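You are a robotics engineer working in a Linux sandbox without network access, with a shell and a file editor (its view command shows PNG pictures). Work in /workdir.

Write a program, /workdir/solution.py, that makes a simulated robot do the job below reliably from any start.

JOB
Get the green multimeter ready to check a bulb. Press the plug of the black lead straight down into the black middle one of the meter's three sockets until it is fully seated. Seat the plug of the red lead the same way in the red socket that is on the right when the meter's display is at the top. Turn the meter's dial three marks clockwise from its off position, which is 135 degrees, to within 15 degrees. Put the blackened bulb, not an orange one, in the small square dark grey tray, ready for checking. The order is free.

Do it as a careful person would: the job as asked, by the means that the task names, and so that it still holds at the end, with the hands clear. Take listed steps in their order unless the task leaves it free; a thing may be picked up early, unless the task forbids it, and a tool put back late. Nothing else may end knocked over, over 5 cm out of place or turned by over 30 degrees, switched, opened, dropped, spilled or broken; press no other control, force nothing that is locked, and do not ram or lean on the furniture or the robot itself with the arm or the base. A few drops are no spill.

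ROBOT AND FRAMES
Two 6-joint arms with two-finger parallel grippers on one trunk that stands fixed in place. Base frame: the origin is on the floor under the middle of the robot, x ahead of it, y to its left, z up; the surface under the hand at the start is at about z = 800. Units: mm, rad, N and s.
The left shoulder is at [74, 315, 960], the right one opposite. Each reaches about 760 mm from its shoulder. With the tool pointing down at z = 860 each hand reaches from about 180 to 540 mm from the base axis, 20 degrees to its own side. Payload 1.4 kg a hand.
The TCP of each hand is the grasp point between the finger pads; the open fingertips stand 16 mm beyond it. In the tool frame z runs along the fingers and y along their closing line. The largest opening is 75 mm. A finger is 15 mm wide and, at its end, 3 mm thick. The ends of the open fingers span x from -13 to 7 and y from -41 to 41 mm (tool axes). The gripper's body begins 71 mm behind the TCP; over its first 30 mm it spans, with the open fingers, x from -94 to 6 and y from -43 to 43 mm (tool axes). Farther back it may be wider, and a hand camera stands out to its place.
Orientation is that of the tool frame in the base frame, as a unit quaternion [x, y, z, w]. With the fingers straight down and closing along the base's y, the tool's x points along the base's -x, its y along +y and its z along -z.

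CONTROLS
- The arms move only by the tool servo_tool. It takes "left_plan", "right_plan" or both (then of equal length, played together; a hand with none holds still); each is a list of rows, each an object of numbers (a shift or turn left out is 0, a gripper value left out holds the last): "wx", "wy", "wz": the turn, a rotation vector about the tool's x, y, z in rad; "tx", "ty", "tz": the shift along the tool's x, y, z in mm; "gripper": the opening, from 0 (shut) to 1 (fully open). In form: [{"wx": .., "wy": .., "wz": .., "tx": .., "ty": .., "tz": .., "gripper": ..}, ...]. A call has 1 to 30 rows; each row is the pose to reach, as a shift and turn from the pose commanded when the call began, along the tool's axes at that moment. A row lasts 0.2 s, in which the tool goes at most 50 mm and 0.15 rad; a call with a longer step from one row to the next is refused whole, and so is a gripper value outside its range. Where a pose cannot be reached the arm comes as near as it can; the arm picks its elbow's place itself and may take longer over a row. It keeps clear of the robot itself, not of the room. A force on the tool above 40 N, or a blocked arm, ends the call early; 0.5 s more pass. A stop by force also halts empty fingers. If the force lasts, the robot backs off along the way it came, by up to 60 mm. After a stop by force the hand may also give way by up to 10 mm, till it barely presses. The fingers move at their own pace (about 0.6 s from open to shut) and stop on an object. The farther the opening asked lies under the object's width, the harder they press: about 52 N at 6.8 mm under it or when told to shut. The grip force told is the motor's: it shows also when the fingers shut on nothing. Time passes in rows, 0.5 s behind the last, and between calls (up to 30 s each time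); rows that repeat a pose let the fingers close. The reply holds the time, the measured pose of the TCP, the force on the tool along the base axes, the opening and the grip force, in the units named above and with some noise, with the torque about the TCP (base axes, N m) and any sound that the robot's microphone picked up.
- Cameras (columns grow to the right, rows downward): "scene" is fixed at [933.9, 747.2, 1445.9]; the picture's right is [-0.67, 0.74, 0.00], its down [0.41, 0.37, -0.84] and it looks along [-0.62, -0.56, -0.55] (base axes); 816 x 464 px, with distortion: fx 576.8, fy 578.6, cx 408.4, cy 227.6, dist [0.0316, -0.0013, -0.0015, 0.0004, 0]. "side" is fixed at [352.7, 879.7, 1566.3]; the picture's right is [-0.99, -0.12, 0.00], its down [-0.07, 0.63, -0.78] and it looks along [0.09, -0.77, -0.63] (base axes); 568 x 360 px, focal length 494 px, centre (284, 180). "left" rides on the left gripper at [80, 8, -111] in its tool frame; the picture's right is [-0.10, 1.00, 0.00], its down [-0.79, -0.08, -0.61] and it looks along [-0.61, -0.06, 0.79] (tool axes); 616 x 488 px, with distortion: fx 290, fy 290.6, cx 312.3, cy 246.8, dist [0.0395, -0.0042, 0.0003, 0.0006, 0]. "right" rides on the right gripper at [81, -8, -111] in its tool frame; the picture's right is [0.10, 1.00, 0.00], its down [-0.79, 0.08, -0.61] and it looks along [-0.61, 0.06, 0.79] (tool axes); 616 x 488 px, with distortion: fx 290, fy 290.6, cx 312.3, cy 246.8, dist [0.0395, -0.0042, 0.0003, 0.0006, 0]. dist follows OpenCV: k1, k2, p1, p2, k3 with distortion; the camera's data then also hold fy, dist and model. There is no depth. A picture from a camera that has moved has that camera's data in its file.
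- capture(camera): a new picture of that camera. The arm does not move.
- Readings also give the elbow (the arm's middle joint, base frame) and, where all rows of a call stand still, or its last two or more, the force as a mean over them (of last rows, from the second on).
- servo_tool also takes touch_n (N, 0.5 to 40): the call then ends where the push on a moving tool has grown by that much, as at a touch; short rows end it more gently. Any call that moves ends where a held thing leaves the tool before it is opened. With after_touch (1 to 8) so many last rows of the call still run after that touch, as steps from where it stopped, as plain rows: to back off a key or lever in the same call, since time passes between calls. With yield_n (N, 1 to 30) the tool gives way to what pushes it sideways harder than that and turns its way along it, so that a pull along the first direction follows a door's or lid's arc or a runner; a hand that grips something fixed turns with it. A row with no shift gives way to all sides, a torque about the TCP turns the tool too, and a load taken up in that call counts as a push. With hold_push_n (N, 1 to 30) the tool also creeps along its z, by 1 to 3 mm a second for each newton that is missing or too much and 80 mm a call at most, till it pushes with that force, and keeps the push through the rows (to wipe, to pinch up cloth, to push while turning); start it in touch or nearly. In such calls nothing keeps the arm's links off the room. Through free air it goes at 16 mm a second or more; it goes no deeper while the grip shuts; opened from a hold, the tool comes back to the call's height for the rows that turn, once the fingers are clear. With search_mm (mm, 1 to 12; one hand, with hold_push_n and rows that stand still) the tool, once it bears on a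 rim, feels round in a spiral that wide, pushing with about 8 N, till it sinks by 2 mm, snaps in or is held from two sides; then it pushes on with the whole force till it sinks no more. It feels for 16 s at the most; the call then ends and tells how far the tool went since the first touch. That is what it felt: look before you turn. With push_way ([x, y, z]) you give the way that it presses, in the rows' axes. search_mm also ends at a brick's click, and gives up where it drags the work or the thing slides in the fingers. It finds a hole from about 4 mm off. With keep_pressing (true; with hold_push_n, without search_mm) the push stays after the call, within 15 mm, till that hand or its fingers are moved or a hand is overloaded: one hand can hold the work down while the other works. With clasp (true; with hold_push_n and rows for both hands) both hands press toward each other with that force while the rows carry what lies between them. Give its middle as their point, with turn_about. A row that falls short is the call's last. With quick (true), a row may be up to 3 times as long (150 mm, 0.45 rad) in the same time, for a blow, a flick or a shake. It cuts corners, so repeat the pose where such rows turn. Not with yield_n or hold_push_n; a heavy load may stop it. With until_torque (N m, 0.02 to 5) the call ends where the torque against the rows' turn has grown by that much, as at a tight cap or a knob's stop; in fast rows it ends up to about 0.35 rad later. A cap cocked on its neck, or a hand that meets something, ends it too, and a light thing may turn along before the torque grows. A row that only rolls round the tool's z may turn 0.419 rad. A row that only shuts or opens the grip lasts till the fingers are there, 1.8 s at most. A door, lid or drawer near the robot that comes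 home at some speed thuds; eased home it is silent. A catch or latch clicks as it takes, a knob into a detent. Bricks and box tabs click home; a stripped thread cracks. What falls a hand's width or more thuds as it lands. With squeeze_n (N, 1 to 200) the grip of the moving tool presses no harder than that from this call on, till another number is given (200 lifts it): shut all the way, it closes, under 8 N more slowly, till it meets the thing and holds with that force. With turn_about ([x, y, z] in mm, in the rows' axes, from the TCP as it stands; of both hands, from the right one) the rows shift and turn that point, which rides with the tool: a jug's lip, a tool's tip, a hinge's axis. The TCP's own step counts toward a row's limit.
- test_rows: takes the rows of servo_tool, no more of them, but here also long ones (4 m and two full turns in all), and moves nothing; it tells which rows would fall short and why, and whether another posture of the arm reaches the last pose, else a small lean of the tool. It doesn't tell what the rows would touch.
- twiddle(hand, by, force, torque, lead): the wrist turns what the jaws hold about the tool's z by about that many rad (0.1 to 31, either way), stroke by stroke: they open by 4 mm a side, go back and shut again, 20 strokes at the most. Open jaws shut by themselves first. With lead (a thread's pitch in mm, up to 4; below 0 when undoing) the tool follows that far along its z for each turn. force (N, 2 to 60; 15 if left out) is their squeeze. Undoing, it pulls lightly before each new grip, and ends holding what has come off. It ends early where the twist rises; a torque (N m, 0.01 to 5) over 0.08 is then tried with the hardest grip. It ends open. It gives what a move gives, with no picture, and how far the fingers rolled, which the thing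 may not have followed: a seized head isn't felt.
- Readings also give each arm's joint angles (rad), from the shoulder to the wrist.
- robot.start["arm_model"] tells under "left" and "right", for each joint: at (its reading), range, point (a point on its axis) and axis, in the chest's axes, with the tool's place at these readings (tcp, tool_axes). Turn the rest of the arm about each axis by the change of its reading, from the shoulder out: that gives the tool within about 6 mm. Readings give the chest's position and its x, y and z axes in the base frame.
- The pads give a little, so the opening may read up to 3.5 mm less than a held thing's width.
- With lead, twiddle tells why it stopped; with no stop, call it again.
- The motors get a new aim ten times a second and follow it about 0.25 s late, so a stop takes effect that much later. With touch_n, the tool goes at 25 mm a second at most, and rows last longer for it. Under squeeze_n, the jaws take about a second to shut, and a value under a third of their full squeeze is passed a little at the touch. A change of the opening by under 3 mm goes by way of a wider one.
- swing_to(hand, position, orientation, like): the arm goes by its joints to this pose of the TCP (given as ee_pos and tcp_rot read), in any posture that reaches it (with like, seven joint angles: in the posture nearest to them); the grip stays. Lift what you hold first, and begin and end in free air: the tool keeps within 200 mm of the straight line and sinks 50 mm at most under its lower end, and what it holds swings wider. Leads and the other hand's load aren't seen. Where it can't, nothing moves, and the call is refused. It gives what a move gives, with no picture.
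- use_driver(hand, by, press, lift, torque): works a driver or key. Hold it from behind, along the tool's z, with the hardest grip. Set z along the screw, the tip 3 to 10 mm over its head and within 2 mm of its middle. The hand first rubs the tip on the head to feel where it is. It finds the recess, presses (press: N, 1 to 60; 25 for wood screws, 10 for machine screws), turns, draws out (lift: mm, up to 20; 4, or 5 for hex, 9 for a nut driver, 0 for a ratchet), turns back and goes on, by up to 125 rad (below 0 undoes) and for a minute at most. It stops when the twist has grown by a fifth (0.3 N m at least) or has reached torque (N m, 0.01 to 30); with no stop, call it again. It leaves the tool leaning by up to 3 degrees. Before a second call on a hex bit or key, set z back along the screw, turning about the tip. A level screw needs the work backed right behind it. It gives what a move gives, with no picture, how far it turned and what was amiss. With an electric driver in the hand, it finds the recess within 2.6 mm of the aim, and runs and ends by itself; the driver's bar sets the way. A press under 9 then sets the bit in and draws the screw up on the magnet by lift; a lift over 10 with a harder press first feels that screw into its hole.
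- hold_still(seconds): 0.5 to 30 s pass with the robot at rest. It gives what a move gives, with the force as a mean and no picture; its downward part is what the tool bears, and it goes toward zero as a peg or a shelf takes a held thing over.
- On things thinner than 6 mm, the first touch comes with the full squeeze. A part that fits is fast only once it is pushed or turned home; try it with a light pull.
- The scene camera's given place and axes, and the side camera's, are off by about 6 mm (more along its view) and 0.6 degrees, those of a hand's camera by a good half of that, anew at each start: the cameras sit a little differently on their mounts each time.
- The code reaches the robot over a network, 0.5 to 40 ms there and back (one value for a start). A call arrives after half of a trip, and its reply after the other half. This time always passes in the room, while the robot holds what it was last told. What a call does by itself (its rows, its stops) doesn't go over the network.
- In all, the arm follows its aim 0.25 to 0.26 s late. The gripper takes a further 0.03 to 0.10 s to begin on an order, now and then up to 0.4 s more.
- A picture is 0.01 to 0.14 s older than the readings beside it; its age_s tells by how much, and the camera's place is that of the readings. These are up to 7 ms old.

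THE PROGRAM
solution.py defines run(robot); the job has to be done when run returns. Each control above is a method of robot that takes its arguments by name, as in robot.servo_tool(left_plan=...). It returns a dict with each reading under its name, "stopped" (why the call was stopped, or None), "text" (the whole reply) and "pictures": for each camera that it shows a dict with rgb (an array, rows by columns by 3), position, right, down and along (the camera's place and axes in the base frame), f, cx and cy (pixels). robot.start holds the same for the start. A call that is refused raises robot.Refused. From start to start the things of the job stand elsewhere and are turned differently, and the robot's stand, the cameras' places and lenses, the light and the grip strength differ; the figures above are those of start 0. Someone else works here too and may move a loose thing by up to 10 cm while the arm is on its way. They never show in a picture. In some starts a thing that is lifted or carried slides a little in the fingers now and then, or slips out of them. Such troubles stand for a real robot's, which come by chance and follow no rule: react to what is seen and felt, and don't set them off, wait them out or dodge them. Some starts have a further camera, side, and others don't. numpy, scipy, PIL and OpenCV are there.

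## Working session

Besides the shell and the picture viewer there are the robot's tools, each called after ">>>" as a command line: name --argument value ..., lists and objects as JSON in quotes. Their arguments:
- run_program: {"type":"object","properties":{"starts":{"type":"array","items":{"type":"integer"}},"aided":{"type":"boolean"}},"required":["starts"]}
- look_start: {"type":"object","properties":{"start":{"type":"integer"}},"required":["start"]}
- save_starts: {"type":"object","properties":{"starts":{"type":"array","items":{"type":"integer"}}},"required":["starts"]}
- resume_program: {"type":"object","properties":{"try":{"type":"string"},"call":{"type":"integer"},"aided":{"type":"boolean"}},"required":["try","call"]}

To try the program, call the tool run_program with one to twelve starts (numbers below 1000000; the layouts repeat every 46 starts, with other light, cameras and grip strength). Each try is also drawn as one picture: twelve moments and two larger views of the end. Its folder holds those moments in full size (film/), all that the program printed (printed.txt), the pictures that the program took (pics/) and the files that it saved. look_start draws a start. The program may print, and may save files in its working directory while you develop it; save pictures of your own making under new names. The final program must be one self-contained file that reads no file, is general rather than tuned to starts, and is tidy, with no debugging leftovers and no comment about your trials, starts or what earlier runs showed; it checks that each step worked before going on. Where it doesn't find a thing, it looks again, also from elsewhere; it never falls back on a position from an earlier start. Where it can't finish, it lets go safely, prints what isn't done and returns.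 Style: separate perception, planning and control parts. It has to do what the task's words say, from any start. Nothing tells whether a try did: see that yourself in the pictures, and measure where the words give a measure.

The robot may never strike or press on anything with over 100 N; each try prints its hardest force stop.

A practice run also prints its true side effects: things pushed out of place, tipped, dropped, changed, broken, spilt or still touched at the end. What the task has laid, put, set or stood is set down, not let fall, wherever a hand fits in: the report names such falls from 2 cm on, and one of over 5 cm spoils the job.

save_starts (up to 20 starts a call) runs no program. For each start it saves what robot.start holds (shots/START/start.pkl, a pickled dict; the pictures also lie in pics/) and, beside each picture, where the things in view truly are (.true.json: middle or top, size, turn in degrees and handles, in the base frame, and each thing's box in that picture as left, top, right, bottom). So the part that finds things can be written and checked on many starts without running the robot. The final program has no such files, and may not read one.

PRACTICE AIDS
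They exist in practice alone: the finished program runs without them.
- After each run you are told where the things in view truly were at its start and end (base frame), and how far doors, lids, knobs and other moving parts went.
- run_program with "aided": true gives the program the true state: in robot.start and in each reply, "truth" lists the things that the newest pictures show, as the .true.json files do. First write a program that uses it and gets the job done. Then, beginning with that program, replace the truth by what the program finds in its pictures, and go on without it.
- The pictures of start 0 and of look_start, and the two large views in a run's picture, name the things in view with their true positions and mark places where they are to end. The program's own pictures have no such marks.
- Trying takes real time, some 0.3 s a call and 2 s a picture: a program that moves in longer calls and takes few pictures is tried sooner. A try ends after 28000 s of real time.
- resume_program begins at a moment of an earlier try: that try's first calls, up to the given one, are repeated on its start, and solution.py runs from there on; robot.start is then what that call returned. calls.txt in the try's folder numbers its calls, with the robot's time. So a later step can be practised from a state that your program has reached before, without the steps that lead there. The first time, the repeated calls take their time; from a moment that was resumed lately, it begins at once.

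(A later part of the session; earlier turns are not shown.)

```bash
cd /workdir/dev; ls; wc -l src/*.py; cat go.sh build.sh; ls ../runs | tail -8
```

```text
a.png
b.png
ba.pkl
ba.py
build.sh
bulbs.pkl
coarse.py
e.py
e1.py
ed.py
ev.py
fba.py
feas.py
fin.py
fp.py
geo.py
go.sh
held.pkl
ih.py
ih2.py
ih3.py
ih4.py
inhand.pkl
k1.py
k2.py
k3.py
k4.py
k5.py
k6.py
kin.py
lay.py
lg.sh
meters.pkl
none.py
o.png
pba.py
rec.py
sc0.png
sc12.png
sc18.png
sc6.png
sheet.py
show.py
sm.sh
sol.py
src
src_013
src_019
src_021
t.py
t1.py
t2.py
t3.py
t3a.txt
t3b.txt
t4.py
t5.py
t6.py
top.py
v1.py
x1.py
x2.py
x3.py
x4.py
x5.py
x6.py
x7.py
x8.py
x9.py
xb.py
xlib.py
  212 src/a_geometry.py
  220 src/b_view.py
  403 src/c_things.py
  111 src/d_calibration.py
  315 src/e_planning.py
  159 src/f_control.py
  483 src/g_job.py
 1903 total
cd /workdir/dev; sh build.sh; cat sol.py $1 rec.py > ../solution.py; python -m pyflakes ../solution.py 2>/dev/null | grep -v "imported but" ; python -c "import ast;ast.parse(open('../solution.py').read())"
cd /workdir/dev; cat src/*.py > sol.py
025_start54
025_start57
025_start60
026_start48
026_start49
026_start52
026_start57
026_start60
```

```bash
cd /workdir/dev; cat src/g_job.py
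```

```text
# ======================================================================================
# The job
# ======================================================================================

class Job:
    # Places that a hand's camera is aimed at, one after another, to search the bench.
    SURVEY = {"left": [(480, 260), (620, 300), (400, 130), (600, 130), (450, 420)],
              "right": [(540, -140), (400, -230), (600, -280), (380, -50), (620, -20)]}

    def __init__(self, robot):
        self.calibration = Calibration()
        readings = dict(robot.start)
        self.arms = {hand: Arm(robot, hand, self.calibration, readings) for hand in SIDE}
        self.eyes = Eyes(robot, self.arms, self.calibration)
        self.planner = Planner(self.calibration)
        self.seen, self.first_seen = {}, {}  # the things' poses
        self.dial = None  # its angle, if that was read since it was last turned
        self.seated = self.eyes.seated.values()
        self.held = {}  # what each hand holds
        self.drawn = np.zeros(3)  # how far the robot has moved the meter
        self.mounted = set()

    @property
    def meter(self):
        return self.calibration.meter()

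    # --- Looking ---------------------------------------------------------------------

    def park(self, hand):
        arm = self.arms[hand]
        if norm(arm.pose[:3, 3] - park_pose(hand)[:3, 3]) > 30:
            arm.rise(TRAVEL_Z + 25)
            arm.travel(park_pose(hand), opening=OPEN)

    def clear_hands(self):
        for hand in SIDE:
            self.park(hand)

    def look_at(self, hand, target, swing=0.0, distance=210.0):
        """Clear the bench of the other arm and aim this hand's camera at a point."""
        self.park(OTHER[hand])
        self.arms[hand].travel(self.planner.viewpoint(hand, target, swing, distance))
        if hand not in self.mounted and self.arms[hand].opening > 70 and self.eyes.learn_mount(hand):
            self.mounted.add(hand)
        return self.eyes.look(hand)

    def survey(self, hand):
        """Views of the bench: the fixed cameras' first, then the hand's from several places."""
        yield from self.eyes.overviews()
        for x, y in self.SURVEY[hand]:
            yield self.look_at(hand, np.array([x, y, BENCH_Z]), distance=270)[0]

    def sight_meter(self, hand, swing=0.0):
        """A close view of the meter; it is searched for if it is not where it was."""
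        if any(self.calibration.trusted.values()):
            view, seen = self.look_at(hand, place(self.meter, DIAL), swing, 190)
            if seen is not None:
                return view
        for overview in self.survey(hand):
            pose, score = spot_meter(overview)
            if score > 0.25:
                self.calibration.doubt_meter(12, pose)
                view, seen = self.look_at(hand, place(self.meter, DIAL), swing)
                if seen is not None:
                    return view
        raise Setback("the meter was not found")

    def locate(self, hand, name, spot, swings=(0,)):
        """A thing's pose and the close views that show it; spot rates what some views show.

        A poor likeness will only do once the whole bench has been searched."""
        def ranked(views):
            return sorted(((merit, pose) for merit, pose in spot(views)
                           if norm(pose[:3, 3] - arm_root(hand)) < REACH), key=lambda c: -c[0])

        def leads():
            if name in self.seen:
                yield self.seen[name]
            for view in self.survey(hand):
                yield from (pose for merit, pose in ranked([view])[:3] if merit > 0.55)

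        visited, best = [], (0, None, None)
        for lead in leads():
            while all(norm(lead[:2, 3] - point[:2]) > 45 for point in visited):
                visited.append(np.r_[lead[:2, 3], BENCH_Z + 15])
                views = [self.look_at(hand, visited[-1], swing)[0] for swing in swings]
                for merit, lead in reversed(ranked(views)):  # the best comes last: the next lead
                    if merit > best[0] and norm(lead[:2, 3] - visited[-1][:2]) <= 45:
                        best = merit, lead, views
            if best[0] > max(0.8, 0.87 - 0.02 * len(visited)):
                break
        if best[0] < 0.65:
            raise Stuck(f"the {name} was not found")
        self.seen[name] = best[1]
        self.first_seen.setdefault(name, best[1])
        return best[1:]

    # --- The dial --------------------------------------------------------------------

    def dial_angle(self, hand):
        """The dial's angle; if a lead has since come to lie on its pointer, the last one read."""
        for swing in (0, 0.6, -0.6):
            angle = read_dial(self.sight_meter(hand, swing), self.meter)
            if angle is not None:
                self.dial = angle
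                break
        if self.dial is None:
            raise Setback("the dial's pointer was not seen")
        return self.dial

    def set_dial(self):
        hand = "left"
        for stroke in range(8):
            angle = self.dial_angle(hand)
            if abs(angle - DIAL_GOAL) < 7 * DEG:
                return
            if stroke == 0:
                self.draw_meter_near()
            angles = np.linspace(angle, DIAL_GOAL, max(2, round(abs(DIAL_GOAL - angle) / DIAL_MARK * 3) + 1))
            self.dial = None
            hand = self.stroke_dial([self.meter] * len(angles), angles, -3 * UP, hand)
        raise Setback("the dial does not stay at its mark")

    def slide_meter(self, way):
        """Slide the meter by its dial until it lies this way from where it was found."""
        hand, angle = "left", self.dial_angle("left")
        for _ in range(5):
            before, rest = self.meter, way - self.drawn
            if norm(rest) < 15:
                return
            meters = [frame(step) @ before for step in np.linspace(0, rest, 2 + int(norm(rest) / 10))]
            hand = self.stroke_dial(meters, [angle] * len(meters), 2 * UP + unit(rest), hand)
            angle = self.dial_angle(hand)
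            self.drawn += (self.meter - before)[:3, 3]
        raise Setback("the meter does not slide")

    def draw_meter_near(self):
        shift = self.planner.meter_shift(self.seen.get("tray"))
        if shift.any():
            self.slide_meter(self.drawn + shift)

    def return_meter(self):
        if norm(self.drawn) > 25:
            self.slide_meter(np.zeros(3))

    def stroke_dial(self, meters, angles, force, looking):
        """Take the dial's bar through these places of the meter and angles; gives the hand used."""
        hand, opening, poses = self.planner.dial_stroke(meters, angles, self.seated)
        arm, poses, slide = self.arms[hand], inv(self.meter) @ poses, inv(self.meter) @ meters[len(poses) - 1]
        if hand != looking:
            self.sight_meter(hand)
        before = self.meter
        arm.travel(self.meter @ poses[0], opening=opening)
        for height, tolerance in ((14, 3), (0.5, 1.5)):
            if self.eyes.look(hand)[1] is None or norm((self.meter - before)[:3, 3]) > 10:
                break
            arm.settle(raised(self.meter @ poses[0], height), tolerance)
        else:
            if abs(arm.grip(30) - (opening - 20)) < 5:
                poses = self.meter @ poses @ inv(self.meter @ poses[0]) @ arm.pose
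                aims = [arm.aim] + [arm.bearing_on(pose, 12 * UP, force) for pose in poses]
                arm.play([aim for pair in zip(aims, aims[1:]) for aim in np.linspace(*pair, 4)[1:]])
                arm.press(frame(arm.pose[:3, 3], poses[-1, :3, :3]), 12 * UP, 0)
                self.calibration.move_meter(slide[:3, 3])
            arm.open(opening)
        arm.rise()
        arm.open()
        return hand

    # --- Holding things ----------------------------------------------------------------

    def holds(self, arm):
        return arm.hand in self.held and arm.opening > 0.6 * self.held[arm.hand].width

    def check_hold(self, arm):
        if not self.holds(arm):
            raise Setback(f"the {self.held[arm.hand].name} slipped out of the fingers")

    def carry(self, arm, goal, straight=False):
        went = arm.move(goal, 10 if straight else 15, straight)
        self.seen[self.held[arm.hand].name] = arm.pose @ self.held[arm.hand].pose
        self.check_hold(arm)
        if not went and norm((arm.pose - goal)[:3, 3]) > 25:
            raise Setback(f"the {arm.hand} hand was held up")

    def carry_over(self, arm, goal, height):
        """Lift what the hand holds to this height and carry it to above a pose of the hand."""
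        point = self.held[arm.hand].point
        for pose, straight in ((arm.pose, True), (goal, False)):
            self.carry(arm, raised(pose, max(0, height - place(pose, point)[2])), straight)

    def release(self, arm):
        self.held.pop(arm.hand, None)
        if arm.opening < 30:
            arm.open(max(19, arm.opening + 9))
        arm.rise()
        arm.open()

    def let_go(self):
        """Put back what a hand still holds where it took it, and clear both hands."""
        for arm in self.arms.values():
            if self.holds(arm):
                held = self.held[arm.hand]
                goal, self.seen[held.name] = held.home @ inv(held.pose), held.home
                with suppress(Setback):
                    arm.travel(goal, 15)
                    arm.settle(raised(goal, 6), 3)
                    arm.press(raised(goal, -2), held.point, 1)
            self.release(arm)

    # --- The plugs -------------------------------------------------------------------

    def find_plug(self, colour):
        """A loose plug's pose, close views of it and boxes round what is in the way."""
        plug, views = self.locate("left", colour + " plug",
                                  partial(spot_plug, colour, self.meter), (-0.6, 0.6))
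        others = [] if self.seated else spot_plug(OTHER[colour], self.meter, views)
        others = [pose for merit, pose in others if merit > 0.85]
        return plug, views, meter_boxes(self.meter, self.seated) + (others and plug_boxes(others[0]))

    def close_in(self, colour, plug, hold, opening):
        """Bring the open fingers round a plug, looking on the way; gives its pose as last seen."""
        arm, spread = self.arms["left"], doubt(3, (0.03, 0.03, 0.08))
        arm.travel(plug @ hold, opening=opening)
        for least, height in ((0.5, 25), (0.4, 0), (0.25, None)):
            fit, merit = follow_plug(self.eyes.look("left")[0], colour, plug, spread + doubt(1.5, 0.02))
            if merit < least:
                raise Setback(f"the {colour} plug is no longer where it was")
            plug, spread = fit.pose, fit.spread
            if height is not None or norm((plug @ hold - arm.pose)[:3, 3]) > 2.5:
                arm.settle(raised(plug @ hold, height or 0), 3 if height else 1.5)
        return plug

    def pinch(self, take, widths, name):
        """Set the open fingertips down on the bench and shut them on something thin."""
        arm = self.arms["left"]
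        arm.press(raised(take, -3), 15 * UP, 2, wobble=1.5)
        if not widths[0] < arm.grip(30) < widths[1]:
            raise Setback(f"the fingers missed the {name}")
        arm.press(arm.pose, 15 * UP, 0)

    def draw_out(self, colour):
        """Lift a plug that cannot be seen or taken by its lead, and lay it on the open bench."""
        arm, name = self.arms["left"], colour + " plug"
        plug, home = self.seen[name], self.first_seen[name]
        target = np.average([plug[:2, 3], home[:2, 3], LEADS_FROM], 0, weights=(2, 1, 1))
        view, _ = self.look_at("left", np.r_[target, BENCH_Z])
        take, lay = self.planner.lead_pull(spot_lead(view, colour), plug, home,
                                           meter_boxes(self.meter, self.seated))
        note("DRAW", take[:3, 3], lay[:3, 3])
        arm.travel(take, opening=40)
        arm.settle(raised(take, 4), 3)
        self.pinch(take, (1, 6), colour + " lead")
        arm.rise(LEAD_Z)
        arm.move(raised(lay, LEAD_Z - lay[2, 3]), 15)
        arm.settle(lay, 4)
        self.release(arm)
        self.seen[name] = lay

    def stand_up(self, colour, plug, boxes):
        """Take a fallen plug by its tail and stand it on its pin, loose between the fingers."""
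        arm, name = self.arms["left"], colour + " plug"
        take, hold, stand = self.planner.righting(plug, self.first_seen[name], boxes)
        note("righting", deg6(plug).round(), deg6(stand).round(), arm.calibration.joints("left", plug @ take), arm.calibration.joints("left", stand @ hold))
        plug = self.close_in(colour, plug, inv(plug) @ raised(plug @ take, 4), 24)
        self.pinch(plug @ take, (3.5, 10), name)
        held = self.held["left"] = Held(name, plug @ take @ inv(hold), arm)
        goal = stand @ inv(held.pose)
        for pose in (arm.pose, goal):
            self.carry(arm, raised(pose, TRAVEL_Z + 10 - pose[2, 3]), True)
        arm.settle(raised(goal, 6), 3)
        arm.settle(raised(goal, -1), tries=1)
        del self.held["left"]
        self.seen[name] = level(stand, BENCH_Z)
        arm.settle(self.seen[name] @ loose_hold(hold), 4, stride=15, opening=17)
        return self.seen[name]

    def slide_to_barrel(self, colour, plug, hold):
        """Slide the loose fingers along a plug's tail into a hold; gives its pose as last seen."""
        arm = self.arms["left"]
        for short in (12, 0, None):
            fit, merit = follow_plug(self.eyes.look("left")[0], colour, plug, doubt(3, (0.15, 0.08, 0.12)))
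            plug = fit.pose if merit > 0.4 else plug
            if short is not None:
                upright = arm.pose @ squared(inv(arm.pose) @ plug)
                arm.settle(upright @ frame((short, 0, 0)) @ hold, 3 if short else 1.5)
        return plug

    def grip_plug(self, colour, least):
        """Grip a plug by its barrel, having first stood it up if it lies badly."""
        arm = self.arms["left"]
        plug, views, boxes = self.find_plug(colour)
        tail = tail_heading(views, colour, plug)
        try:
            hold, trail = self.planner.plug_grasp(colour, plug, tail, self.seated, boxes)
        except Stuck:
            plug = self.stand_up(colour, plug, boxes)
            tail += wrap(bearing(plug[:, 0]) - tail)
            hold, trail = self.planner.plug_grasp(colour, plug, tail, self.seated, boxes,
                                                  heading_of(arm.pose))
            plug = self.slide_to_barrel(colour, plug, hold)
        else:
            plug = self.close_in(colour, plug, hold, 36)
        if 7.8 < arm.grip(200) < 10:
            held = self.held["left"] = HeldPlug(colour, plug, arm, trail)
            for lift in (0, 25):  # lifted, it shows above what may have hidden it
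                self.carry(arm, raised(arm.pose, lift), True)
                if held.sighting(self.eyes.look("left", learn=False)[0], arm.pose)[1] > least:
                    return held
        raise Setback(f"the fingers got no good hold on the {colour} plug")

    def take_plug(self, colour):
        """Try for a good hold on a plug, asking a little less of its likeness each time."""
        for least in (0.45, 0.42, 0.38):
            try:
                return self.grip_plug(colour, least)
            except Setback as setback:
                self.let_go()
                if isinstance(setback, Stuck) and colour + " plug" in self.first_seen:
                    self.draw_out(colour)
        return self.grip_plug(colour, 0.3)

    def over_seat(self, held, seat, height):
        """The tool's pose with the pin's tip this high over the mouth of its socket."""
        return raised(self.meter @ seat, SEATED_DEPTH + height) @ inv(held.pose)

    def pin_place(self, held, seat):
        """Where the pin's tip is, from the mouth of its socket; the loaded arm reads too low."""
        arm = self.arms["left"]
        meter = self.eyes.look("left", learn=False)[1]
        meter = inv(raised(arm.pose, 1)) @ self.meter if meter is None else meter
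        return place(inv(meter @ seat), held.point) - SEATED_DEPTH * UP

    def as_expected(self, held):
        """Look whether the meter and the plug in the fingers are where they were."""
        arm, before = self.arms["left"], self.meter
        self.check_hold(arm)
        view, seen = self.eyes.look("left")
        slid = held.has_slid(view, arm.pose)
        if seen is None:
            self.sight_meter("left")
        note("expected", seen is not None, not slid) if slid or seen is None else 0
        return seen is not None and not slid and norm((self.meter - before)[:3, 3]) < 10

    def bring_plug(self, held):
        """Carry the plug over its socket; gives its seat on the meter."""
        arm = self.arms["left"]
        for _ in range(5):
            seat = cheapest(self.planner.seating(held.colour, inv(held.pose), held.trail, self.seated),
                            f"the {held.colour} socket is out of reach")
            goal = self.over_seat(held, seat, 30)
            self.carry_over(arm, goal, LEAD_Z if norm((goal - arm.pose)[:2, 3]) > 60 else CARRY_Z)
            self.carry(arm, goal, True)
            if self.as_expected(held):
                arm.settle(self.over_seat(held, seat, 12), 3)
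                if self.as_expected(held):
                    return seat
        raise Setback(f"the {held.name} could not be brought over its socket")

    def insert(self, held, seat):
        """Set the pin down where the hole most likely is until it sinks in, and push it home.

        Gives False if the plug or the meter has shifted meanwhile."""
        arm = self.arms["left"]
        search = HoleSearch(place(inv(held.pose), self.eyes.mounts["left"][:3, 3]) - PLUG_HEAD)
        for _ in range(14):
            arm.settle(self.over_seat(held, seat, search.face + 6), 1.5)
            if not self.as_expected(held):
                return False
            arm.land(held.point, place(self.meter @ seat, search.aim() + SEATED_DEPTH * UP))
            note("landed", search.aims[-1], place(inv(self.meter @ seat) @ arm.pose, held.point) - SEATED_DEPTH * UP)
            arm.press(raised(arm.pose, -3), held.point, 5, wobble=3)
            tip = self.pin_place(held, seat)
            note("pressed", tip)
            self.check_hold(arm)
            if search.sunk(tip) and self.push_home(held, seat @ frame(tip * [0.8, 0.8, 0]), search.face):
                return True
            search.tips.append(tip)
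            arm.press(arm.pose, held.point, 0)
            arm.move(raised(arm.pose, search.face + 6 - tip[2]), 3, True)
        raise Setback(f"the {held.name} did not find its socket")

    def push_home(self, held, seat, face):
        """Press ever harder until the plug snaps in; gives whether it is seated."""
        arm, goal = self.arms["left"], self.over_seat(held, seat, -SEATED_DEPTH - 1)
        snapped = False
        for force in (12, 15, 18, 22, 26, 30):
            arm.press(goal, held.point, force, wobble=2 * (force > 12))
            snapped_before, snapped = snapped, snapped or arm.heard("snap")
            depth = face - self.pin_place(held, seat)[2]
            note("pushed", force, snapped, depth, norm((tcp_pose("left", arm.aim) - tcp_pose("left", arm.joints))[:3, 3]))
            if snapped_before or not snapped and depth < 4.5:
                break
        arm.press(arm.pose, held.point, 1)
        return self.holds(arm) and depth > (8 if snapped else 11.5)

    def seat_plug(self, colour):
        if colour in self.eyes.seated:
            return
        self.sight_meter("left")
        self.draw_meter_near()
        held = self.take_plug(colour)
        for _ in range(5):
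            seat = self.bring_plug(held)
            if self.insert(held, seat):
                self.eyes.seated[colour] = seat
                return self.release(self.arms["left"])
        raise Setback(f"the {colour} plug did not go into its socket")

    # --- The bulb --------------------------------------------------------------------

    def take_bulb(self, tray):
        arm, name = self.arms["right"], "blackened bulb"

        def spot(views):
            return spot_bulb(self.meter, views)

        bulb, views = self.locate("right", name, spot)
        hold = self.planner.bulb_grasp(bulb, tray, views[0])
        bulb = level(bulb, bulb[2, 3])
        arm.travel(bulb @ hold, opening=39)
        for height in (45, 22):
            arm.settle(raised(bulb @ hold, height), 3)
            near = [(-merit, pose) for merit, pose in spot([self.eyes.look("right")[0]])
                    if merit > 0.3 and norm((pose - bulb)[:3, 3]) < 15]
            bulb[:2, 3] = cheapest(near, f"the {name} is no longer where it was")[:2, 3]
        arm.settle(bulb @ hold, 2)
        if norm((arm.pose - bulb @ hold)[:2, 3]) > 5 or not 22.5 < arm.grip(15) < 27:
            raise Setback(f"the fingers missed the {name}")
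        self.held["right"] = Held(name, bulb, arm)
        return self.held["right"]

    def lay_bulb(self, held, tray):
        """Carry the bulb low over the bench and set it down in the tray."""
        arm = self.arms["right"]
        for _ in range(3):
            goal = cheapest(self.planner.bulb_placings(inv(held.pose), tray), "the tray is out of reach")
            way = between(arm.pose[:3, 3], goal[:3, 3], 10)
            free = gaps(way, meter_boxes(self.meter)).min() > 45
            self.carry_over(arm, goal, BENCH_Z + (55 if free else 85))
            if tray_shows(self.eyes.look("right")[0], tray):
                arm.settle(raised(goal, 6), 3)
                self.check_hold(arm)
                arm.press(raised(goal, -2), held.point, 2)
                return self.release(arm)
            tray, _ = self.locate("right", "tray", spot_tray)
        raise Setback("the tray is not where it was")

    def tray_bulb(self):
        if not self.calibration.trusted["right"]:
            self.sight_meter("right")
        for _ in range(3):
            tray, views = self.locate("right", "tray", spot_tray)
            if bulb_in(views[0], tray):
                return
            self.lay_bulb(self.take_bulb(tray), tray)
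        raise Setback("the bulb does not show in the tray")


def run(robot):
    job = Job(robot)
    bulb = "the blackened bulb is not in the tray", job.tray_bulb
    dial = "the dial is not set", job.set_dial
    plugs = [(f"the {colour} plug is not seated", partial(job.seat_plug, colour))
             for colour in ("red", "black")]
    meter = "the meter is not back in its place", job.return_meter
    hands = "the hands are not clear", job.clear_hands
    undone = {}
    for lack, step in (hands, bulb, dial, *plugs, *plugs, meter, dial, bulb, hands):
        for _ in range(4):
            try:
                note("STEP", lack)
                step()
                undone.pop(lack, None)
                break
            except (Setback, robot.Refused) as setback:
                undone[lack] = setback
                with suppress(robot.Refused):
                    job.let_go()
    for lack, setback in undone.items():
        print(f"Not done: {lack} ({setback}).")
```

```bash
cd /workdir/dev; cat src/f_control.py; cat lg.sh sm.sh; cat x9.py; cat rec.py
```

```text
# ======================================================================================
# Control
# ======================================================================================

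class Arm:
    """One arm, moved in true poses."""

    ROW_KEYS = ("tx", "ty", "tz", "wx", "wy", "wz")
    # How far each joint's aim can move before friction lets the joint follow.
    STICTION = np.array([0.0035, 0.017, -0.015, 0.010, 0.007, 0.007])
    STIFFNESS = np.array([80e3, 80e3, 80e3, 10e3, 10e3, 10e3])  # of the joints, in N mm / rad
    MOST_LAG = np.array([118.0, 0.36])  # an arm that trails its aim by more counts as blocked

    def __init__(self, robot, hand, calibration, readings):
        self.robot, self.hand, self.calibration, self.readings = robot, hand, calibration, readings
        self.aim = self.joints

    @property
    def joints(self):
        axes = Rotation.from_quat(self.readings[self.hand + "_tcp_rot"]).as_matrix()
        return joints_for(self.hand, frame(self.readings[self.hand + "_ee_pos"], axes))

    @property
    def pose(self):
        return self.calibration.tool(self.hand, self.joints)

    @property
    def opening(self):
        return self.readings[self.hand + "_gripper_width"]

    def heard(self, sound):
        return any(line.startswith("heard") and sound in line
                   for line in self.readings["text"].splitlines())

    def play(self, path, opening=None, **options):
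        """Run through these joint aims; gives whether the arm went through with them."""
        for first in range(0, len(path), 30):
            origin, rows = inv(tcp_pose(self.hand, self.aim)), []
            for joints in path[first:first + 30]:
                self.aim = np.clip(joints, JOINT_LOW - 0.04, JOINT_HIGH)
                step = unscrew(origin @ tcp_pose(self.hand, self.aim))
                rows.append(dict(zip(self.ROW_KEYS, step.tolist())))
                if opening is not None:
                    rows[-1]["gripper"] = float(opening / OPEN)
            reply = self.robot.servo_tool(**{self.hand + "_plan": rows}, **options)
            self.readings.update(reply)
            if reply["stopped"] or "out of reach" in reply["text"]:
                self.aim = self.joints
                return False
        return True

    def nearest(self, pose):
        """The joints for a pose, which is drawn in toward the shoulder if it is too far out."""
        inward = unit((arm_root(self.hand) - pose[:3, 3]) * [1, 1, 0])
        for distance in range(0, 80, 2):
            joints = self.calibration.joints(self.hand, frame(distance * inward) @ pose)
            if joints[2] > JOINT_LOW[2] and joints[3] < JOINT_HIGH[3]:
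                break
        return np.clip(joints, JOINT_LOW, JOINT_HIGH)

    def route(self, goal, stride, straight):
        """Joint aims from the present aim to a pose, at most stride apart and slowing down."""
        first, last = self.aim, self.nearest(goal)
        start = self.calibration.tool(self.hand, first)

        def waypoint(share):
            pose = start @ screw(share * unscrew(inv(start) @ goal))
            if not straight:
                swung = self.calibration.tool(self.hand, first + share * (last - first))
                pose = raised(swung, pose[2, 3] - swung[2, 3])
            return self.nearest(pose)

        for count in range(1, 200):
            shares = np.sin(np.linspace(0, np.pi / 2, count + 1)[1:])
            path = [first, *map(waypoint, shares)]
            poses = [tcp_pose(self.hand, joints) for joints in path]
            steps = np.array([unscrew(inv(a) @ b) for a, b in zip(poses, poses[1:])])
            if ((norm(steps.reshape(-1, 2, 3), axis=2) < [stride, min(0.12, stride / 120)]).all()
                    and np.abs(np.diff(path, axis=0))[:, :3].max() < stride / 150):
                break
        return path[1:]

    def move(self, goal, stride=35.0, straight=False, opening=None, **options):
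        return self.play(self.route(goal, stride, straight), opening, **options)

    def rise(self, height=TRAVEL_Z, stride=15.0):
        """Go straight up to this height, drawing the hand in where the reach ends."""
        goal = self.calibration.tool(self.hand, self.aim)
        if goal[2, 3] < height - 12:
            goal[2, 3] = height
            self.move(goal, stride, True)

    def travel(self, goal, stride=35.0, opening=None):
        """Go to a pose, or to the place above it, at a height that clears the bench."""
        self.rise()
        if not self.move(raised(goal, max(0, TRAVEL_Z - 10 - goal[2, 3])), stride, opening=opening):
            raise Setback(f"the {self.hand} arm was held up on its way")

    def shiver(self, joints, strength=1.6, count=10):
        """Aims that swing ever less about these joints, so that friction leaves no offset."""
        return [joints + self.STICTION * strength * (-1)**i * (1 - i / count)
                for i in range(count + 1)]

    def settle(self, goal, tolerance=1.2, tries=3, stride=8.0, opening=None):
        """Come to rest on a nearby pose in free air."""
        for _ in range(tries):
            path = self.route(goal, stride, True)
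            ahead = 0.8 * abs(self.STICTION) * np.tanh((path[-1] - self.joints) / 0.005)
            if not self.play([*(path + ahead), *self.shiver(path[-1])], opening):
                raise Setback(f"the {self.hand} hand met something")
            miss = norm(self.pose[:3, 3] - goal[:3, 3])
            if miss < tolerance:
                break
            if miss > 2.5:  # more than friction explains: the arm's command is not what was thought
                self.aim += 0.8 * (self.joints - self.aim)

    def land(self, point, target, tolerance=0.0015):
        """Put a point of the tool down on a target a few millimetres below it.

        The light wrist joints take aim while friction holds the others; then the shoulder
        alone lowers the hand, on a path that friction cannot bend."""
        def turns():
            return np.linalg.solve(jacobian(self.hand, self.joints, point)[:, [1, 3, 4]],
                                   target - place(self.pose, point))

        for _ in range(5):
            if norm(turns()[1:]) < tolerance:
                break
            aim = np.r_[self.aim[:3], self.joints[3:5] + np.clip(turns()[1:], -0.05, 0.05), self.aim[5]]
            self.play(self.shiver(aim, np.array([0, 0, 0, 1.6, 1.6, 0]), 8))
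        aim = self.aim.copy()
        aim[1] = self.joints[1] + turns()[0] + 1.8 * self.STICTION[1]
        self.play(list(np.linspace(self.aim, aim, 7)[1:]))

    def bearing_on(self, pose, point, force):
        """The joint aims at which the soft arm holds a pose while a point of it exerts a force."""
        joints = self.calibration.joints(self.hand, pose)
        give = force @ jacobian(self.hand, joints, point) / self.STIFFNESS
        lag = unscrew(inv(tcp_pose(self.hand, joints)) @ tcp_pose(self.hand, joints + give))
        return joints + give / max(1, *norm(lag.reshape(2, 3), axis=1) / self.MOST_LAG)

    def press(self, pose, point, force, wobble=0.0):
        """Press down with a point of the tool, also leaning all round with the wobble's force."""
        aim = self.bearing_on(pose, point, -force * UP)
        path = list(np.linspace(self.aim, aim, 4 + int(np.abs(aim - self.aim).sum() / 0.05))[1:])
        if wobble:
            sideways = np.tile(ring(6), (2, 1)) * np.linspace(wobble, wobble / 2, 12)[:, None]
            path += [self.bearing_on(pose, point, lean - force * UP) for lean in sideways] + [aim]
        return self.play(path)

    def grip(self, squeeze):
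        """Shut the fingers on what is between them; gives the opening that is left."""
        self.play([self.aim] * 7, 0, squeeze_n=squeeze)
        return self.opening

    def open(self, opening=OPEN):
        self.play([self.aim] * 3, opening)
# lg.sh RUN lo hi [exclude]
awk -v a=$2 -v b=$3 '$1>=a && $1<=b' /workdir/runs/$1/out.txt | grep -vE "${4:-XXXX}" | sed 's/  */ /g; s/\[ /[/g; s/ \]/]/g; s/\. / /g; s/\.\]/]/g' | cut -c1-${5:-130}
# sm.sh NNN [pattern]: one line per start
for d in $(ls -dv /workdir/runs/$1_start*); do echo "${d##*start}: $(grep -E "${2:-SETBACK|CRASH|Error|REFIT|regrip|pressed|pushed.*True True|pushed.*[0-9] False|home|thud|left the tool}" $d/out.txt | sed 's/  */ /g; s/pressed /p/; s/pushed /P/; s/True True //; s/reply //; s/\[ /[/g; s/ \]/]/g' | cut -c1-70 | tr '\n' ';')"; done
def run(robot):
    job=Job(robot); job.clear_hands(); job.sight_meter("left"); arm=job.arms["left"]
    rng=np.random.default_rng(int(robot.start["left_ee_pos"][0]*10))
    for colour in ("red","black"):
        try:
            held=job.take_plug(colour)
            seat = cheapest(job.planner.seating(held.colour, inv(held.pose), held.trail, job.seated),"x")
            goal=job.over_seat(held,seat,30)
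            job.carry(arm,raised(arm.pose,rng.uniform(40,130)),True)
            path=arm.route(raised(goal,60),15,False)
            arm.play(path[:int(len(path)*rng.uniform(0,0.6))+1]); note("DROP"); arm.open(25); arm.grip(200)
            job.carry(arm,raised(goal,60))
        except Setback: job.let_go()
        for k in range(3):
            try:
                note("STEP",colour); job.seat_plug(colour); break
            except Setback: job.let_go()
    job.clear_hands()


import pickle, sys, time, traceback
class Rec:
    def __init__(s,robot):
        s.r=robot; s.start=robot.start; s.Refused=robot.Refused; s.log=[]; s.job=None; s.out=open('out.txt','w'); s.tr={}
    def __getattr__(s,n):
        f=getattr(s.r,n)
        def g(**k):
            out=f(**k); s.log.append((n,k,out))
            for t in out.get('truth',[]):
                if any(w in t['name'] for w in('plug','bulb','tray','probe')) or t['name'].endswith('meter'):
                    o=s.tr.get(t['name']); c=np.array(t['centre'])
                    if o is None or norm(c-o[0])>6 or abs(t['tilt']-o[1])>8:
                        note('   TRUE',t['name'],t['centre'],t['yaw'],t['tilt']); s.tr[t['name']]=c,t['tilt']
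            if n!='capture':
                extra=[l for l in out['text'].split('\n') if not l.startswith(('left_','right_','chest','clock','left joints','right joints','stops so far'))]
                if extra: note('   reply',*extra)
            return out
        return g
    def save(s): pickle.dump([('start',{},s.start)]+s.log,open('log.pkl','wb')); s.out.close()
def note(*a):
    np.set_printoptions(suppress=True,precision=1,linewidth=200)
    print(len(REC.log),*[round(float(x),2) if isinstance(x,(float,np.floating)) else x for x in a],file=REC.out)
def keep(**k): REC.log[-1][2].setdefault('dbg',{}).update(k)
def deg6(T): return None if T is None else unscrew(T)/[1,1,1,DEG,DEG,DEG]
def spy(owner,name,after):
    g=globals(); f=g.get(name) if owner is None else getattr(owner,name,None)
    if f is None: return
    def w(*a,**k):
        r=f(*a,**k); after(r,*a,**k); return r
    if owner is None: g[name]=w
    else: setattr(owner,name,w)
def _look(r,s,hand,*a,**k):
    keep(pose=r[0].pose,tool=s.arms[hand].pose,meter=s.calibration.meter(),clear=np.packbits(r[0].clear>0),seen=r[1],mount=s.mounts[hand])
spy(Eyes,'look',_look)
spy(Eyes,'blank_robot',lambda r,s,*a:keep(pose=r.pose,meter=s.calibration.meter(),clear=np.packbits(r.clear>0)))
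spy(None,'fit_meter',lambda f,v,g,*a:note('  meter fit',*((f.matched,f.share,deg6(inv(g)@f.pose)) if f else ['none'])))
spy(None,'fit_mount',lambda r,h,*a:note('mount',h,r[1],r[0][:3,3]))
spy(None,'spot_meter',lambda r,v:note('spot meter',deg6(r[0]),r[1]))
spy(None,'read_dial',lambda r,*a:note('dial',None if r is None else round(r/DEG)))
def spy_spot(name):
    f=globals()[name]
    def w(*a):
        r=sorted(f(*a),key=lambda c:-c[0]); note(name,a[0] if isinstance(a[0],str) else '',len(a[-1]),*[x for m,p in r[:2] for x in(m,deg6(p).round())]); return r
    globals()[name]=w
_depth=[0]
def _wrap_depth():
    f=spot_plug
    def w(*a):
        _depth[0]+=1
        try: return list(f(*a))
        finally: _depth[0]-=1
    globals()['spot_plug']=w
_wrap_depth()
for _n in('spot_plug','spot_bulb','spot_tray'): spy_spot(_n)
def _follow(r,v,c,e,s,*a,**k):
    if not _depth[0]: note('  follow',c,r[1],r[0].matched,r[0].share,deg6(inv(e)@r[0].pose)); keep(plug=r[0].pose,expected=e,spread=s,colour=c)
spy(None,'follow_plug',_follow)
spy(Planner,'plug_grasp',lambda r,*a:note('plug grasp lean',round(np.arccos(-r[0][2,2])/DEG),'skew',round(wrap(heading_of(r[0])+r[1])/DEG),'trail',round(r[1]/DEG),'tail',round(a[3]/DEG)))
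spy(Planner,'bulb_grasp',lambda r,*a:note('bulb grasp lean',round(np.arccos(-r[2,2])/DEG),'heading',round(bearing(r[:,1])/DEG-90)))
spy(Planner,'dial_stroke',lambda r,*a:note('stroke',r[0],r[1],len(r[2]),'lean',round(np.arccos(-r[2][0][2,2])/DEG)))
spy(Arm,'grip',lambda r,s,*a:note('grip',s.hand,r,s.readings[s.hand+'_finger_force']))
spy(Arm,'settle',lambda r,s,g,*a,**k:note('  settled',s.pose[:3,3]-g[:3,3]))
spy(Setback,'__init__',lambda r,s,*a:note('SETBACK',*a))
_run=run
def run(robot):
    global REC
    REC=Rec(robot)
    try: _run(REC)
    except Exception: note("CRASH",traceback.format_exc())
    finally: REC.save()
```

```bash
cd /workdir/dev; sh go.sh none.py; tail -3 ../solution.py; grep -nE "STEP|SETBACK|landed|pressed|pushed|righting|DRAW|expected|DROP" ../runs/026_start57/out.txt | cut -c1-140 | head -120
```

```text
    try: _run(REC)
    except Exception: note("CRASH",traceback.format_exc())
    finally: REC.save()
35:31 DROP
38:34 SETBACK the red plug slipped out of the fingers
39:37 STEP red
52:52 SETBACK there is no way to grip the red plug
53:52 righting [553. 136. 803.  23.  78. 104.] [567. 150. 800.   5.   9. 124.] [-0.1  1.   1.1  0.9  0.5  0.7] [-0.5  0.7  1.8 -0.1 -0.5  0.
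94:94 landed [0. 0.] [-0.9 -3.6 -2. ]
96:96 pressed [ 0.1 -5.5 -1. ]
100:106 landed [-0.   3.3] [-0.8  0.7 -6.8]
102:108 pressed [-1.9 -4.5 -1.3]
106:126 landed [0.7 4.9] [-0.8 -0.2 -2.1]
108:128 pressed [-1.3 -3.6 -0.9]
112:146 landed [1.  5.9] [-0.2  6.4 -2.2]
114:148 pressed [ 0.8  1.6 -0.9]
118:160 landed [0.6 5.3] [ 0.1 10.5 -6.5]
120:162 pressed [-0.1  4.2 -1. ]
124:180 landed [0.8 4.4] [ 1.2  5.  -1.7]
126:182 pressed [ 1.   3.3 -0.9]
130:194 landed [0.3 3. ] [ -2.6  -5.9 -10.5]
132:196 pressed [ -4.2 -13.8  -1.1]
136:226 landed [0.9 4.7] [ 0.6 10.7 -7.1]
138:228 pressed [ 0.2  2.7 -1. ]
142:252 landed [1.  4.2] [-0.4 -0.7 -1.4]
144:254 pressed [-1.1 -3.  -1.1]
148:266 landed [1.3 5.5] [-0.2  6.9 -2.1]
150:268 pressed [-0.2  4.8 -1.1]
154:278 landed [1.6 5.4] [ 1.6 10.3 -2.6]
156:280 pressed [ 1.4  6.3 -1.1]
160:298 landed [0.7 1.7] [ 0.2 -2.1 -1.1]
162:300 pressed [ 0.1 -4.4 -1.2]
166:312 landed [0.7 2.5] [-0.   7.6 -8.9]
168:314 pressed [-1.  -2.5 -1.1]
172:344 landed [0.6 2.1] [ 2.4 13.  -9.4]
174:346 pressed [ 1.6  4.3 -1.1]
175:348 SETBACK the red plug did not find its socket
185:358 STEP red
214:391 SETBACK there is no way to grip the red plug
215:391 righting [551. 131. 815.  37.  66. 106.] [ 619.  229.  800.    0.   -5. -179.] [-0.2  0.9  1.1  0.8  0.5  0.5] [-0.4  1.2  0.7  0.9 
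248:417 SETBACK the fingers got no good hold on the red plug
253:425 SETBACK there is no way to grip the red plug
254:425 righting [587. 220. 807.   8.  87. 115.] [ 621.  314.  800.   -0.   -0. -175.] [0.1 0.8 1.6 0.3 0.6 0.4] [-0.3  1.2  0.9  0.7 -1.1  
266:435 SETBACK the red plug slipped out of the fingers
296:471 SETBACK there is no way to grip the red plug
297:471 righting [ 561.  203.  797.  -60.  -54. -148.] [ 542.  250.  800.   -0.   -0. -155.] [ 0.   0.9  1.2  0.7  0.4 -0.5] [-0.3  0.5  2.1
312:484 SETBACK the fingers missed the red plug
319:492 SETBACK there is no way to grip the red plug
320:492 righting [540. 207. 806.  28. 107. 113.] [ 645.  273.  800.    0.  -23. -178.] [-0.   0.7  1.5  0.6  0.4  0.4] [-0.3  1.3  0.7  0.7 
354:521 SETBACK the fingers got no good hold on the red plug
355:525 STEP red
364:535 SETBACK there is no way to grip the red plug
365:535 righting [597. 256. 796.  17.  72. 104.] [536. 260. 800.   2.   1.  76.] [ 0.   1.   1.   1.  -0.1 -1.9] [ 0.   0.7  2.5 -1.3 -0.  -
399:565 SETBACK the fingers got no good hold on the red plug
404:573 SETBACK there is no way to grip the red plug
405:573 righting [536. 266. 799.  30.  65.  88.] [504. 278. 800.   0.   0.  73.] [ 0.1  1.   1.   1.2  0.  -1.8] [ 0.1  0.5  2.6 -1.   0.1 -
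459:618 landed [0. 0.] [ -1.1   1.4 -11.5]
464:620 pressed [ -5.3   0.9 -26.6]
465:620 SETBACK the red plug slipped out of the fingers
485:640 DROP
489:643 SETBACK the black plug slipped out of the fingers
490:646 STEP black
519:680 SETBACK the black plug was not found
521:684 DRAW [600.4  88.9 817.4] [459.9 342.1 829.1]
554:724 SETBACK there is no way to grip the black plug
555:724 righting [ 405.  331.  803.    7.  -72. -109.] [ 462.  324.  800.   -0.   -0. -157.] [ 0.3  0.4  2.   0.7  0.2 -0.5] [-0.3  0.9  1.4
604:762 landed [0. 0.] [ 1.1 -3.7 -3.9]
607:764 pressed [ 0.2 -2.5 -2.5]
615:774 landed [-1.4  1.5] [-3.1  6.6  0.8]
618:776 pressed [-4.1  7.4 -2.2]
625:786 landed [-0.3 -1.3] [ 0.6 -8.1 -5. ]
627:788 pressed [ 1.2 -4.8 -2. ]
634:806 landed [-0.7  0.1] [-1.6  2.8 -1.8]
637:808 pressed [ 0.2  2.6 -2. ]
647:822 landed [-1.  -0.5] [-0.7  1.9 -2.2]
650:824 pressed [-1.2  0.2 -5.6]
654:826 pushed 12 True 12.63 64.75
656:828 pushed 15 True 12.77 79.97
```

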